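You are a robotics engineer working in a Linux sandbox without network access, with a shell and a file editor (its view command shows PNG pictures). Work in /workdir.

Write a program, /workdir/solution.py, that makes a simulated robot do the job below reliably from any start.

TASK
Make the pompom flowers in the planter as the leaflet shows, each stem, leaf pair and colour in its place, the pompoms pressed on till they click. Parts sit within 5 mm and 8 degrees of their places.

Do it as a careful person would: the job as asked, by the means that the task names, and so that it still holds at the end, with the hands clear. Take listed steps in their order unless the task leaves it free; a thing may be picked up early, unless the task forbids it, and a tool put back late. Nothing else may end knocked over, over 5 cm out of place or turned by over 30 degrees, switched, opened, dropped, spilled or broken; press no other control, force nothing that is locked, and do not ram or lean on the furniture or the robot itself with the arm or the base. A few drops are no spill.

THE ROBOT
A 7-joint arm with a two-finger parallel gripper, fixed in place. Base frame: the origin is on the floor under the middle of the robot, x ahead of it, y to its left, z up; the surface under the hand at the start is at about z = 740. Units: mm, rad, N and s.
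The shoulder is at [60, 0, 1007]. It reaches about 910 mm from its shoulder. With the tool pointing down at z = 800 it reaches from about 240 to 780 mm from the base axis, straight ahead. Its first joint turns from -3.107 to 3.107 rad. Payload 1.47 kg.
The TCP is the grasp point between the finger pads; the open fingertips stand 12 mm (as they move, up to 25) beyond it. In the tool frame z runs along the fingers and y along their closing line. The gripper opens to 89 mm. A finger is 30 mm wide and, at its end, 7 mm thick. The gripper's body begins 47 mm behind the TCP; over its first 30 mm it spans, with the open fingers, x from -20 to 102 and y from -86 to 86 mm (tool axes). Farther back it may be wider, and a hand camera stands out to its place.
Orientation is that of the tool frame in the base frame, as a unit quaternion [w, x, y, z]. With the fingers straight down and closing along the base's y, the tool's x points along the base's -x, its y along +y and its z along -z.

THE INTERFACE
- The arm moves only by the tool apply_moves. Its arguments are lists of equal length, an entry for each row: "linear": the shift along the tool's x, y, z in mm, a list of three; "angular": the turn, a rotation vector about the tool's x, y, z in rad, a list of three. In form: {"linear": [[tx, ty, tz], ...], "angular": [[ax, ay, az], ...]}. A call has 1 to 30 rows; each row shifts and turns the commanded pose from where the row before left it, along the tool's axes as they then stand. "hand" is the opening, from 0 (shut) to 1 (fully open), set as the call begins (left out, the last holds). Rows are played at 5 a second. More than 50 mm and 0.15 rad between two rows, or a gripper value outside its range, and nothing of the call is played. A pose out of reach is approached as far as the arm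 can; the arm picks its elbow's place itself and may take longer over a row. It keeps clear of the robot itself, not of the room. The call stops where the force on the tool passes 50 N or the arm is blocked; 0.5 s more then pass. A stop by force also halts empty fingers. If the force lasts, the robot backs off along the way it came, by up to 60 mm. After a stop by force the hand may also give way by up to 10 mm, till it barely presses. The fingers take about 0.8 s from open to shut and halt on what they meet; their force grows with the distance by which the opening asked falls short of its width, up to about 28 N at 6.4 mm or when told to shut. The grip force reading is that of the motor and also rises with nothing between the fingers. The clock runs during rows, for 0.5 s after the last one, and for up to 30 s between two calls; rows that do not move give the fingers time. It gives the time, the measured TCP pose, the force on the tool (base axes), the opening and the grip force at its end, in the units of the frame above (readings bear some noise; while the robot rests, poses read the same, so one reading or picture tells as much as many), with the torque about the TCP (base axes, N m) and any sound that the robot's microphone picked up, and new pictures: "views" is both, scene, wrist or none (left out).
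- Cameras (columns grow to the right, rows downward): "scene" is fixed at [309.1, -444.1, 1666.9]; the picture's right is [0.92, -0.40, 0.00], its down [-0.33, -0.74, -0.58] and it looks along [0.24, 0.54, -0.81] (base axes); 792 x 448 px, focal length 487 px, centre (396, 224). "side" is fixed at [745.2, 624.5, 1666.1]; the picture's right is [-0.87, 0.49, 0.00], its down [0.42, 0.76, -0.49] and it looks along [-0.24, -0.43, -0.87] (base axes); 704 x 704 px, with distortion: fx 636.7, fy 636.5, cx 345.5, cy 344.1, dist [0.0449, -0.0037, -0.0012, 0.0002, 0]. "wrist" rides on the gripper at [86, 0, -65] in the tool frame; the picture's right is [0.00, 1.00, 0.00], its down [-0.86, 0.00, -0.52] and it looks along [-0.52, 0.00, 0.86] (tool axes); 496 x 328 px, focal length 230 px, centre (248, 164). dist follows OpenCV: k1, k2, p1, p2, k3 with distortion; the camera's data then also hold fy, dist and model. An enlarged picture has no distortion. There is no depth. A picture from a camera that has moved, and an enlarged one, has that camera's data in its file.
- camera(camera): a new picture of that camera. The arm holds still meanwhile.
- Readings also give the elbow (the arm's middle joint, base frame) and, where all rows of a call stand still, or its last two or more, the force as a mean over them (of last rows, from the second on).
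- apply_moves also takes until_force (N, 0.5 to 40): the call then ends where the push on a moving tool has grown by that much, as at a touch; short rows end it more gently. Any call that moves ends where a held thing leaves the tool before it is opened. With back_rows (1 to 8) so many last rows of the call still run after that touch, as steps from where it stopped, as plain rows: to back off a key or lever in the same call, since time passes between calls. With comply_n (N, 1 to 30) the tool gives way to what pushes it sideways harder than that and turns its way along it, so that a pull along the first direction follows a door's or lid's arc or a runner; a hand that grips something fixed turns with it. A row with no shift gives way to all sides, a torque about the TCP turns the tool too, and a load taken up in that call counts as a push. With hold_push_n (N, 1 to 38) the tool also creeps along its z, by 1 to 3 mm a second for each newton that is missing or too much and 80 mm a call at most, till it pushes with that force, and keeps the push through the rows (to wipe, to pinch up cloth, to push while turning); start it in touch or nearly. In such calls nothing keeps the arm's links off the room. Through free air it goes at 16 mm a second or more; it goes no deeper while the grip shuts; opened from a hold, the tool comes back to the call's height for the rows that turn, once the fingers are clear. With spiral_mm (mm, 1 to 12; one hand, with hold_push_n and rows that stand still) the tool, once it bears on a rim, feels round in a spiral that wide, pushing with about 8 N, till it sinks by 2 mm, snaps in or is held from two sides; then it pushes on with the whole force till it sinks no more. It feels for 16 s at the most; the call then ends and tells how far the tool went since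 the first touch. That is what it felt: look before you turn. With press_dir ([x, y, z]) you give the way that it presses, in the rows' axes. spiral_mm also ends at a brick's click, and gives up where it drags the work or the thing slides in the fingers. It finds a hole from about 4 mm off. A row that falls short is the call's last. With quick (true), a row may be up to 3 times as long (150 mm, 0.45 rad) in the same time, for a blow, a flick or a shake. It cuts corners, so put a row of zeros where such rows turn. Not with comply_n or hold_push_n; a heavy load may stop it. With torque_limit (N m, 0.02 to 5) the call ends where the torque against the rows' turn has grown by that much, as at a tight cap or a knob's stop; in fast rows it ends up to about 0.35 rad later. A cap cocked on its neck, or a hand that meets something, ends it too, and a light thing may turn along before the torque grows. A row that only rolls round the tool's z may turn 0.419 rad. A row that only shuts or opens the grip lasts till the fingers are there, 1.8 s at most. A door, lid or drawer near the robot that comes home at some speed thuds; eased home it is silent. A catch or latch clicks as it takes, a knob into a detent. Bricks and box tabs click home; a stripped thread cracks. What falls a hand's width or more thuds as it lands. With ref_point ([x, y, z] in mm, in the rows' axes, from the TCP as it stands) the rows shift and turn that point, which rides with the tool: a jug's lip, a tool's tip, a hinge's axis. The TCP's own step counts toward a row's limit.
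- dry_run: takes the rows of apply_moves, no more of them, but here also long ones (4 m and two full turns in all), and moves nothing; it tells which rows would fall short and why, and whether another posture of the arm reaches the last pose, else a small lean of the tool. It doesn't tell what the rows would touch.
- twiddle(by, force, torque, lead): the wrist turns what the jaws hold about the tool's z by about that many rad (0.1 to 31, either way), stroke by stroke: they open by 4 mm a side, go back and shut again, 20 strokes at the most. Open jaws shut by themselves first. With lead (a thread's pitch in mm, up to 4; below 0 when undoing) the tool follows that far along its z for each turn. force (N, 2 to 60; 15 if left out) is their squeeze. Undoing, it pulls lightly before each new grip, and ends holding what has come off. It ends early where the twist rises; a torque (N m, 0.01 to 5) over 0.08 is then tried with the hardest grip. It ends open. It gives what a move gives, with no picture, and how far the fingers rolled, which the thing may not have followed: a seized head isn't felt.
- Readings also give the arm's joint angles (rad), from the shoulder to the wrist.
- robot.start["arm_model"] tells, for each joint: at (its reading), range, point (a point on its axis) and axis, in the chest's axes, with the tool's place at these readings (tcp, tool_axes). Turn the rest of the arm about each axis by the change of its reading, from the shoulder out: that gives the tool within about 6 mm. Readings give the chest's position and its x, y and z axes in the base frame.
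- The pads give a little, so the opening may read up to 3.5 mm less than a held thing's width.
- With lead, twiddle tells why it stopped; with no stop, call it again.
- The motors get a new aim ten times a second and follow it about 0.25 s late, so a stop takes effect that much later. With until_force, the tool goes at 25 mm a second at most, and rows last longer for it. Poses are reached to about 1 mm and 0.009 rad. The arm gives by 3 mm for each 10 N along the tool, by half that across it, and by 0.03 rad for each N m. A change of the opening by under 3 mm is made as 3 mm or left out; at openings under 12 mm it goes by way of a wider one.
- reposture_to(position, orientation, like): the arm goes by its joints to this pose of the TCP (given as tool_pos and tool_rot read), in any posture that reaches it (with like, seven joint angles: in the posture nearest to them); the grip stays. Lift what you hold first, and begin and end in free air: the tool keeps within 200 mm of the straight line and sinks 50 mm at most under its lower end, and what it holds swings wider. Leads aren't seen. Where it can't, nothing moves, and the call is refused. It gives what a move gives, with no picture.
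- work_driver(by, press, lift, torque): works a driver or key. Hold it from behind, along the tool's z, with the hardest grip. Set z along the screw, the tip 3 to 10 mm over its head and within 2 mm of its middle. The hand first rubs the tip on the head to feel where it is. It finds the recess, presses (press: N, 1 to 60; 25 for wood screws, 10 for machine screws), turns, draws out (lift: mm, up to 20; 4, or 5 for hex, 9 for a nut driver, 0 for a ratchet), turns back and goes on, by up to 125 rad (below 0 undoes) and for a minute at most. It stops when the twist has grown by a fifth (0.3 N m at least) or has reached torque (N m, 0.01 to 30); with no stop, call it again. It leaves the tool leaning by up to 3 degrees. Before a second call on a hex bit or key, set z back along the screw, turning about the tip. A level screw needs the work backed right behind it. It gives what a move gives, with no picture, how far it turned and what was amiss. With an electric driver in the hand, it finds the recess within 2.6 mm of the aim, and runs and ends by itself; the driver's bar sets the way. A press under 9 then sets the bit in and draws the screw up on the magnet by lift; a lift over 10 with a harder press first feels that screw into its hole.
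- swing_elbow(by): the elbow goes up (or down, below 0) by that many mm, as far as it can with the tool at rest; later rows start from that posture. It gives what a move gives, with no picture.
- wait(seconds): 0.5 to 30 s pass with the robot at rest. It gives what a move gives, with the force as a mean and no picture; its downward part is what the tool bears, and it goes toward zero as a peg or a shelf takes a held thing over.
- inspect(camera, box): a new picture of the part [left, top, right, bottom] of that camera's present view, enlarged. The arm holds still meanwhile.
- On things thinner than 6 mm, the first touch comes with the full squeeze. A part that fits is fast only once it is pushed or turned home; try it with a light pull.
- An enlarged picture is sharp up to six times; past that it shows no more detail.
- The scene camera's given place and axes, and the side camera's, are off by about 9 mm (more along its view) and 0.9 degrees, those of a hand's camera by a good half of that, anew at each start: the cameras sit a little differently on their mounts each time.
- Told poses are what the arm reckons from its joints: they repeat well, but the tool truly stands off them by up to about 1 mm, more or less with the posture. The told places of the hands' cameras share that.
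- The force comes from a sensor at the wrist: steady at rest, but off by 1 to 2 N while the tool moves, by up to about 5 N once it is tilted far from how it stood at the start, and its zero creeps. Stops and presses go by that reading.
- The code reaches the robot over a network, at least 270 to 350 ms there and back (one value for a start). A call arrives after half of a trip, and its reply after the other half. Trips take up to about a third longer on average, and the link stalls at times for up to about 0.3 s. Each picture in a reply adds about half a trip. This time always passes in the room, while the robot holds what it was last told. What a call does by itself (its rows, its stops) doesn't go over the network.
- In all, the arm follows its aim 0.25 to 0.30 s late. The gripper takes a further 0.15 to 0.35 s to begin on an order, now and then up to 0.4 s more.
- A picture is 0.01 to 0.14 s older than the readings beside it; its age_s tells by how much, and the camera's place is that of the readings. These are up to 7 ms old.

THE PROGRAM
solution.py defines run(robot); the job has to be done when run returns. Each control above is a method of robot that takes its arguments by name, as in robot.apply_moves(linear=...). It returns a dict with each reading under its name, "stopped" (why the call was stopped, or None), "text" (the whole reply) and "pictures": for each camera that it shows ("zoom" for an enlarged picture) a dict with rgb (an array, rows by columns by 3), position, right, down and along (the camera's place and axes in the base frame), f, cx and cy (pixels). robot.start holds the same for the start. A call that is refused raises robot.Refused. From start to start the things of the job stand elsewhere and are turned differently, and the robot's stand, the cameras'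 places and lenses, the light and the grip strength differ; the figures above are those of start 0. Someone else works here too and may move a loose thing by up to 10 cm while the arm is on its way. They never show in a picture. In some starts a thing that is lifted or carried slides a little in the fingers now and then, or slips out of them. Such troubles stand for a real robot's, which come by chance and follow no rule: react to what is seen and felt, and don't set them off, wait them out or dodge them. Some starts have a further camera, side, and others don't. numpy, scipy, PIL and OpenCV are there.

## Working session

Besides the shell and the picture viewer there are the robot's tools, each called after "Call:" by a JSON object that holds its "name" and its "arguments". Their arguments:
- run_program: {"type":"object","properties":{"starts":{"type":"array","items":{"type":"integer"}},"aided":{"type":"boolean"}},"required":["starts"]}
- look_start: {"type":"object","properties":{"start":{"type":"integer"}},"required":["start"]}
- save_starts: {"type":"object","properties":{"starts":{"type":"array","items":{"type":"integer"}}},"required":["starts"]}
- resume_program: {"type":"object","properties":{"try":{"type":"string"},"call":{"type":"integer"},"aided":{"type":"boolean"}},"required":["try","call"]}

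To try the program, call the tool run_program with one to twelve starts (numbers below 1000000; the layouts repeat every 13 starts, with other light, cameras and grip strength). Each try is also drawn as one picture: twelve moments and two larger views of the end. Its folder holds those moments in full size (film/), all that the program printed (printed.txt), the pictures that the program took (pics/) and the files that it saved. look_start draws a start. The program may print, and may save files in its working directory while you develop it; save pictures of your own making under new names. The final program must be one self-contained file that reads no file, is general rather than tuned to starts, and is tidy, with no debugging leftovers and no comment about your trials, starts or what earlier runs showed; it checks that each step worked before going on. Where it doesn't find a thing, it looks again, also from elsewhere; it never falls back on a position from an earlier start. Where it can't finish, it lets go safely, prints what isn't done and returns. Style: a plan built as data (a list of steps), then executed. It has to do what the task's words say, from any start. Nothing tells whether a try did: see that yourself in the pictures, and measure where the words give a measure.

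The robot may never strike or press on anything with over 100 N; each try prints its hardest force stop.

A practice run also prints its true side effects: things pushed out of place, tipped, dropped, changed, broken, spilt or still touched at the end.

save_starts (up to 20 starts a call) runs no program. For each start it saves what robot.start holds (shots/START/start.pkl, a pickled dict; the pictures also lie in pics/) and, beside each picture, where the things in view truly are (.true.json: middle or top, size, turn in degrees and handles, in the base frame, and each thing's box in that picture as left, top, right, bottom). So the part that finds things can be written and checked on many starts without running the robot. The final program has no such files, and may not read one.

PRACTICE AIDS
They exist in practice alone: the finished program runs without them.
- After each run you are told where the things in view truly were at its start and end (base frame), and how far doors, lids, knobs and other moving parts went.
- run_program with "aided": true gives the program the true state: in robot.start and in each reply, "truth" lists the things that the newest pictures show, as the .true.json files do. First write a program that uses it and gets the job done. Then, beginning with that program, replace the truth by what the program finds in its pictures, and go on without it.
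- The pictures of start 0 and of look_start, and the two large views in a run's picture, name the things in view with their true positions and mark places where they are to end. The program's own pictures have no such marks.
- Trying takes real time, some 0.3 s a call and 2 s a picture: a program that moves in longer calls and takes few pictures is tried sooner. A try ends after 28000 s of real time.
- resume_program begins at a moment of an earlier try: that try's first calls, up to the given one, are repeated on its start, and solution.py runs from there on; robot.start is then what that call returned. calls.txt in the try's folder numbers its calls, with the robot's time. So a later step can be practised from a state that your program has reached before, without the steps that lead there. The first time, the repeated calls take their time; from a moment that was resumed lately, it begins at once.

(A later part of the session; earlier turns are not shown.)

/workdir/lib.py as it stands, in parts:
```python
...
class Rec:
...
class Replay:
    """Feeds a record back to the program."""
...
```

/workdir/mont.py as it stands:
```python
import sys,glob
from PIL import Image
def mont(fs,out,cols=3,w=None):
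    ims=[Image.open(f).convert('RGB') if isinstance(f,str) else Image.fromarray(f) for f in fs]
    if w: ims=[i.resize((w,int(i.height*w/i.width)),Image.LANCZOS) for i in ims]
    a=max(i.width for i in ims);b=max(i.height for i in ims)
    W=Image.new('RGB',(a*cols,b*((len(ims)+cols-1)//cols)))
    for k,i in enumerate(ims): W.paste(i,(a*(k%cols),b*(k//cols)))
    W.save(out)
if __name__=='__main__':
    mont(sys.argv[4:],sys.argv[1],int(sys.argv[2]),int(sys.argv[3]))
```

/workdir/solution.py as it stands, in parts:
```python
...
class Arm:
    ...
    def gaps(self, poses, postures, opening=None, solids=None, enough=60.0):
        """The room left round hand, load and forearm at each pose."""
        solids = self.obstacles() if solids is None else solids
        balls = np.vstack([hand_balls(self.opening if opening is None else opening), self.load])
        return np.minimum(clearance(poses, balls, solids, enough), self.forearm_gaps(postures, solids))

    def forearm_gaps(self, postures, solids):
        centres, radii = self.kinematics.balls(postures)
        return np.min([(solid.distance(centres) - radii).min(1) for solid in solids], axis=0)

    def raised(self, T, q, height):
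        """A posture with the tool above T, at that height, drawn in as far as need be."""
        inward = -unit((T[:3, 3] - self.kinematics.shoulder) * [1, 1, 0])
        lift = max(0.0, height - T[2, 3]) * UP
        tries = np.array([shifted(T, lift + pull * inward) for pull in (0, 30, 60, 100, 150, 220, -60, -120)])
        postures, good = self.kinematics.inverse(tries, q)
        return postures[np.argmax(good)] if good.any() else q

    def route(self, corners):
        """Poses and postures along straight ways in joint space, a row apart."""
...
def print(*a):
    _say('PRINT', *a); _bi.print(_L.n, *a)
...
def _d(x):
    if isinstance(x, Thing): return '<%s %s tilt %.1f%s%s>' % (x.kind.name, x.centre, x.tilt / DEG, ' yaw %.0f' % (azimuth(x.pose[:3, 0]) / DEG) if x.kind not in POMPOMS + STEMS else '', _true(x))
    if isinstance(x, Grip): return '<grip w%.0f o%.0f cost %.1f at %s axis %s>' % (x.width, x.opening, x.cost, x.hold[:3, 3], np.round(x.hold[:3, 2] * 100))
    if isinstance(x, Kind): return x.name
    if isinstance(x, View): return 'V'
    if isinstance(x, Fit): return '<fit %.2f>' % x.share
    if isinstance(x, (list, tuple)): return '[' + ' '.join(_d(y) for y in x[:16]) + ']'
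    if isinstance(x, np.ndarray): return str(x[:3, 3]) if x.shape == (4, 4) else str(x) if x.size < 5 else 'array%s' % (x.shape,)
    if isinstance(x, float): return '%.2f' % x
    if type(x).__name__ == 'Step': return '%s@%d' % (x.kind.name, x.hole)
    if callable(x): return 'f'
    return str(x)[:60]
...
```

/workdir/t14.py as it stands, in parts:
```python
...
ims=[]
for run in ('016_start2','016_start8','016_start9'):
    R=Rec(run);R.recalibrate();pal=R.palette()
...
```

View /workdir/v/a.png

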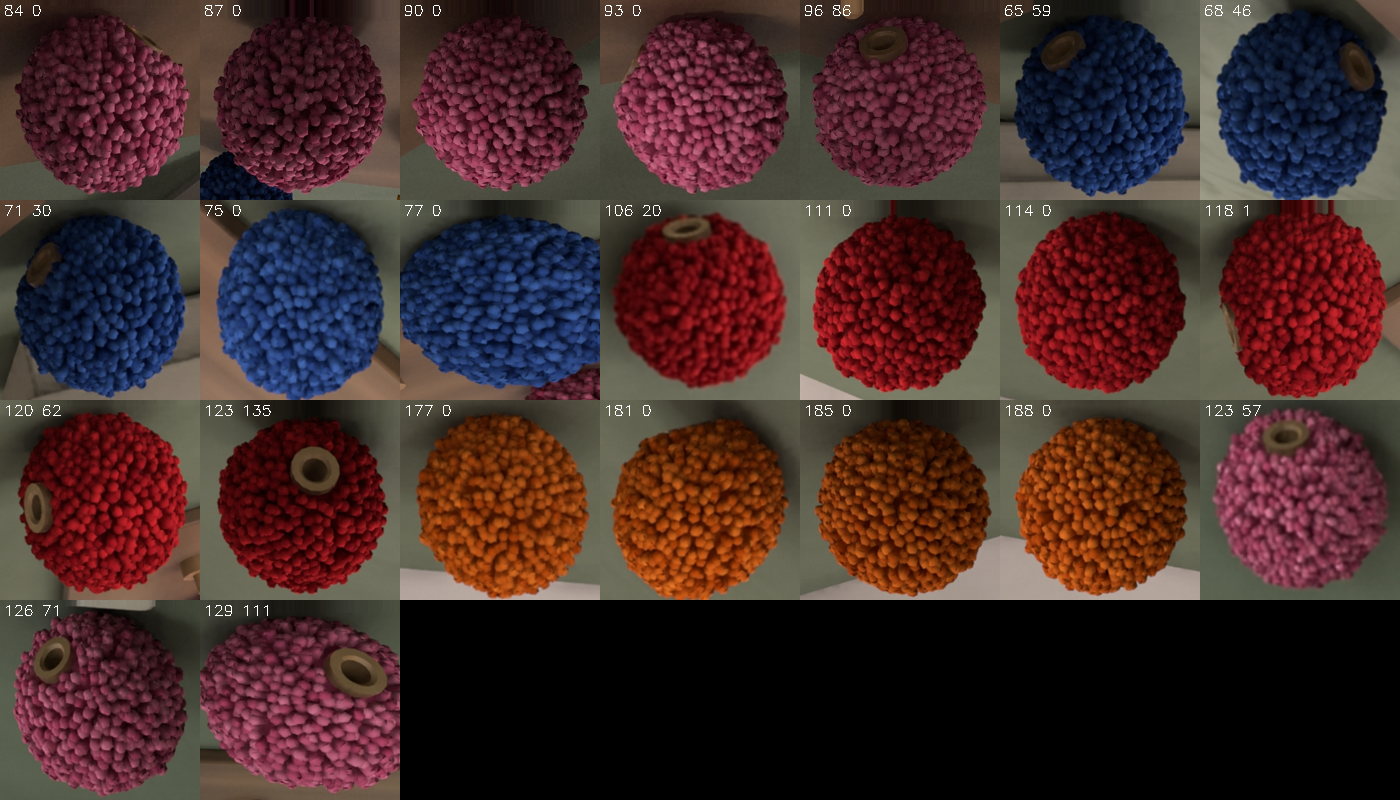

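```bash
cd /workdir; cat > rp.py <<'EOF'
"""replay(run): runs a run's own solution.py against its record; gives the frames' locals at the end."""
exec(open('/workdir/lib.py').read())
import traceback
def replay(run,upto=10**6,patch=None):
    R=Rec(run);G={'__name__':'sol'};cwd=os.getcwd();R.run=os.path.abspath(R.run)
    exec(compile(open(R.run+'/solution.py').read(),'solution.py','exec'),G)
    if patch: patch(G)
    os.makedirs('/tmp/rp',exist_ok=True);os.chdir('/tmp/rp');F={}
    try: G['run'](Replay(R,upto),False)
    except BaseException as e:
        print('ended by',repr(e))
        for fr,_ in traceback.walk_tb(e.__traceback__): F[fr.f_code.co_name]=fr.f_locals
    os.chdir(cwd);return R,G,F
EOF
cat > t15.py <<'EOF'
exec(open('rp.py').read())
R,G,F=replay('016_start9')
L=F['way_to'];arm=L['self'];print(arm.pose,arm.joints,L['target'],L['goal'],L['room'],L['high'])
for h in (L['high'],L['high']+100):
    a=arm.raised(arm.pose,arm.joints,h);b=arm.raised(L['target'],L['goal'],h)
    path,q=arm.route([arm.joints,a,b,L['goal']]);print(a,b);print(np.c_[path[:,:3,3],arm.gaps(path,q),arm.forearm_gaps(q,arm.obstacles())].round(0)[::2].T)
EOF
python t15.py 2>&1 | tail -32
```

```text
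  File "solution.py", line 1219, in from_the_sky
    return self.eye.look(point, radius, places, blockers, self.scene.solids() + [UP_TO_THE_SKY])
           ~~~~~~~~~~~~~^^^^^^^^^^^^^^^^^^^^^^^^^^^^^^^^^^^^^^^^^^^^^^^^^^^^^^^^^^^^^^^^^^^^^^^^
  File "solution.py", line 554, in look
    self.arm.travel(target)
    ~~~~~~~~~~~~~~~^^^^^^^^
  File "solution.py", line 368, in travel
    path = self.way_to(target)
  File "solution.py", line 363, in way_to
    raise Trouble("no clear way")
sol.Trouble: no clear way

ended by Trouble('no clear way')
[[  0.1   1.   -0.1 433.3]
 [  0.9  -0.2  -0.4 -66.2]
 [ -0.4  -0.1  -0.9 815.2]
 [  0.    0.    0.    1. ]] [ 1.5  0.7 -1.4  2.4  0.4  0.8 -1.7] [[   0.2    0.9    0.3  667.6]
 [   1.    -0.2   -0.1 -231.5]
 [  -0.1    0.3   -1.   991.6]
 [   0.     0.     0.     1. ]] [-0.4  0.4 -0.   1.6 -0.   0.9 -1.7] [27.9 60. ] 977.0690305864455
[ 0.1  0.2 -0.1  1.8 -0.4  1.3 -1.2] [-0.4  0.4 -0.   1.6 -0.   0.9 -1.7]
[[ 430.  430.  440.  459.  486.  516.  542.  573.  616.  653.]
 [ -62.  -51.  -40.  -34.  -36.  -48.  -72. -101. -141. -197.]
 [ 801.  782.  781.  795.  827.  875.  940.  974.  974.  984.]
 [  14.   -3.  -11.  -13.    5.   57.   60.   60.   60.   60.]
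 [ 124.  110.  106.  119.  147.  192.  249.  300.  294.  290.]]
[ 0.1  0.2 -0.1  1.6 -0.4  1.6 -1.3] [-0.4  0.4  0.   1.3 -0.   1.1 -1.7]
[[ 434.  439.  450.  467.  489.  513.  534.  548.  551.  595.  636.  668.  670.]
 [ -58.  -42.  -28.  -18.  -14.  -20.  -35.  -59.  -87. -121. -168. -231. -232.]
 [ 805.  793.  795.  811.  840.  882.  937. 1003. 1077. 1068. 1068. 1077. 1020.]
 [  19.    2.  -13.  -13.   17.   60.   60.   60.   60.   60.   60.   60.   60.]
 [ 124.  110.  107.  117.  144.  185.  235.  295.  351.  333.  325.  328.  306.]]
```

```bash
cd /workdir; cat > t16.py <<'EOF'
exec(open('lib.py').read())
for run in sys.argv[1:]:
    R=Rec(run);Q=[(n,c[2]['joint angles'],c[2]['elbow'],c[2]['tool_pos']) for n,c in enumerate(R.calls) if 'elbow' in c[2]]
    print(run,' '.join('%d:%.1f/%d'%(n,q[2],e[2]) for n,q,e,p in Q[::max(1,len(Q)//28)]))
    n,q,e,p=min(Q,key=lambda x:x[2][2]);print(' lowest',n,q,e,p)
EOF
python t16.py 016_start0 016_start2 016_start8 016_start9; python - <<'EOF'
exec(open('/workdir/lib.py').read())
R=Rec('016_start9')
for n in range(100,130):
    r=R.calls[n][2]
    if 'elbow' in r: print(n,r['joint angles'],r['tool_pos'],r['elbow'],len(R.calls[n][1].get('linear',[])),r['t'])
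print(R.calls[0][2]['arm_model']['range'])
EOF
```

```text
016_start0 0:0.0/1298 5:-0.4/1276 11:0.1/1302 16:0.0/1294 22:0.0/1300 28:0.6/1301 34:0.3/1271 40:0.1/1272 46:0.2/1295 52:0.4/1257 57:-0.1/1271 64:0.0/1246 70:0.1/1304 76:0.2/1304 82:-0.3/1259 88:0.3/1271 94:-0.1/1219 100:0.3/1269 106:0.3/1266 112:0.1/1300 118:-0.2/1278 124:0.1/1260 130:0.4/1264 136:0.4/1252 142:0.1/1275 148:0.5/1230 154:-0.1/1272 160:0.6/1282 166:-0.2/1241 172:-0.1/1287 178:0.4/1265 184:0.4/1252 190:0.1/1279 196:0.5/1229 202:-0.0/1289 208:-0.4/1282
 lowest 96 [0.382, 0.654, -0.063, 0.822, 0.068, 1.365, 0.335] [265.0, 79.0, 1207.0] [714.7, 246.5, 1103.9]
016_start2 0:0.3/1286 11:0.3/1303 22:0.2/1300 34:0.5/1270 46:1.0/1240 59:0.3/1189 69:0.2/1279 78:0.2/1152 88:0.3/1172 97:0.4/1289 109:0.6/1303 121:1.0/1263 133:0.7/1196 145:1.2/1258 156:0.2/1245 168:0.3/1234 180:0.3/1275 192:0.2/1283 204:-0.1/1251 214:0.0/1178 223:0.3/1303 233:0.4/1296 245:0.5/1277 257:0.4/1230 269:0.2/1265 281:0.3/1303 293:0.3/1221 305:0.1/1302 317:0.3/1258 329:-0.0/1263 339:-0.4/1298
 lowest 86 [-0.834, 1.253, 0.225, 0.606, 0.23, 1.4, 0.941] [265.9, -210.0, 1050.1] [630.9, -409.0, 798.6]
016_start8 0:0.0/1298 11:0.1/1300 22:0.1/1297 34:0.3/1296 46:0.3/1283 59:0.2/1272 69:-0.1/1294 78:-0.1/1296 88:-0.1/1205 97:0.3/1214 107:0.5/1263 116:0.1/1304 126:0.3/1298 138:0.8/1232 149:0.8/1300 161:0.7/1302 173:0.4/1232 182:0.4/1274 191:0.6/1200 203:0.5/1242 215:0.9/1206 227:0.6/1255 239:-0.0/1277 251:0.7/1280 263:0.5/1281 275:0.6/1236 287:0.7/1235 299:0.1/1277 311:0.2/1251
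 lowest 101 [-0.654, 1.18, 0.271, 0.693, 0.206, 1.33, 0.799] [298.9, -165.9, 1072.0] [710.8, -288.2, 822.1]
016_start9 0:-1.2/1170 3:0.3/1294 7:0.1/1287 11:0.1/1300 15:0.2/1283 19:0.5/1304 23:0.6/1298 27:0.5/1302 31:0.2/1303 35:0.3/1292 39:0.2/1292 43:0.5/1287 48:0.1/1265 52:-0.4/1204 56:-0.6/1299 60:-0.0/1304 64:-0.7/1194 68:0.1/1216 71:-0.5/1221 75:-0.4/1302 79:-0.5/1285 83:-0.6/1289 87:-0.6/1285 91:-0.9/1225 95:-0.6/1185 99:-0.7/1183 103:-0.9/1128 106:-0.9/1052 109:-0.8/1146 112:-1.2/1157 115:-1.1/1148 118:-1.0/1145 122:-1.3/1152 125:-0.9/1071 128:-1.4/1217
 lowest 116 [-0.553, 1.318, -0.96, 0.716, 1.328, 1.63, 1.642] [285.0, -190.0, 1051.0] [583.8, -452.0, 797.5]
101 [-0.157, 0.997, -0.747, 0.618, 0.606, 1.662, -1.26] [688.9, -258.9, 979.2] [318.0, -77.2, 1134.0] 15 249.4
103 [-0.394, 1.031, -0.871, 0.59, 0.723, 1.693, -0.834] [604.3, -409.4, 980.0] [293.3, -140.0, 1128.0] 10 252.8
105 [0.042, 1.073, -0.939, 0.646, 0.34, 1.691, -1.208] [665.8, -260.0, 972.6] [334.1, -30.9, 1120.1] 9 256.5
106 [0.007, 1.309, -0.915, 0.646, 0.436, 1.482, -1.14] [691.6, -273.6, 822.2] [352.1, -40.2, 1052.1] 6 264.0
108 [0.253, 0.789, -0.909, 1.187, 0.147, 1.461, -2.265] [612.7, -261.6, 980.9] [292.9, 17.8, 1190.9] 15 268.6
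109 [0.269, 0.96, -0.829, 1.424, 0.241, 1.108, -2.204] [612.8, -262.0, 810.9] [320.9, 31.9, 1146.1] 7 276.8
111 [0.03, 0.902, -1.107, 1.103, 0.644, 1.653, -0.702] [566.2, -331.7, 961.6] [305.9, -39.9, 1169.9] 23 282.9
112 [-0.445, 0.963, -1.159, 0.981, 1.213, 1.901, 1.899] [499.4, -445.1, 981.8] [267.2, -151.9, 1157.0] 23 288.4
113 [-0.33, 1.166, -1.131, 1.25, 1.342, 1.649, 1.693] [500.3, -446.5, 808.9] [307.9, -135.0, 1102.0] 7 296.8
115 [-0.449, 0.984, -1.087, 0.867, 1.223, 1.866, 1.672] [547.7, -425.4, 983.8] [271.9, -154.0, 1148.9] 17 301.6
116 [-0.553, 1.318, -0.96, 0.716, 1.328, 1.63, 1.642] [583.8, -452.0, 797.5] [285.0, -190.0, 1051.0] 7 310.6
118 [-0.384, 0.977, -0.963, 0.623, 1.175, 1.974, 1.323] [621.0, -305.6, 1025.0] [285.0, -137.1, 1145.9] 14 315.0
120 [0.052, 1.098, -1.084, 0.536, 0.925, 1.751, -0.079] [728.4, -141.5, 979.2] [334.0, -31.9, 1119.0] 19 320.3
122 [0.552, 0.997, -1.253, 0.883, 0.482, 1.714, -1.749] [677.7, -69.9, 1025.2] [303.0, 90.9, 1152.0] 19 325.7
124 [0.431, 1.068, -1.171, 0.822, 0.6, 1.775, -1.571] [678.0, -72.2, 963.0] [322.0, 67.9, 1130.0] 7 328.9
125 [0.148, 1.244, -0.929, 0.688, 0.838, 1.854, -1.091] [667.7, -72.6, 825.9] [351.0, 1.0, 1071.1] 7 335.8
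127 [1.696, 0.782, -1.84, 2.281, 0.307, 1.171, -1.772] [439.8, -67.2, 947.7] [85.2, 201.1, 1225.1] 16 340.6
128 [1.492, 0.749, -1.445, 2.443, 0.449, 0.82, -1.717] [433.3, -66.2, 815.2] [128.0, 200.1, 1217.0] 6 347.2
[[-3.05433, 3.05433], [-2.02458, 2.05949], [-3.05433, 3.05433], [-0.05236, 3.15905], [-3.05433, 3.05433], [-1.65806, 3.10669], [-3.05433, 3.05433]]
```

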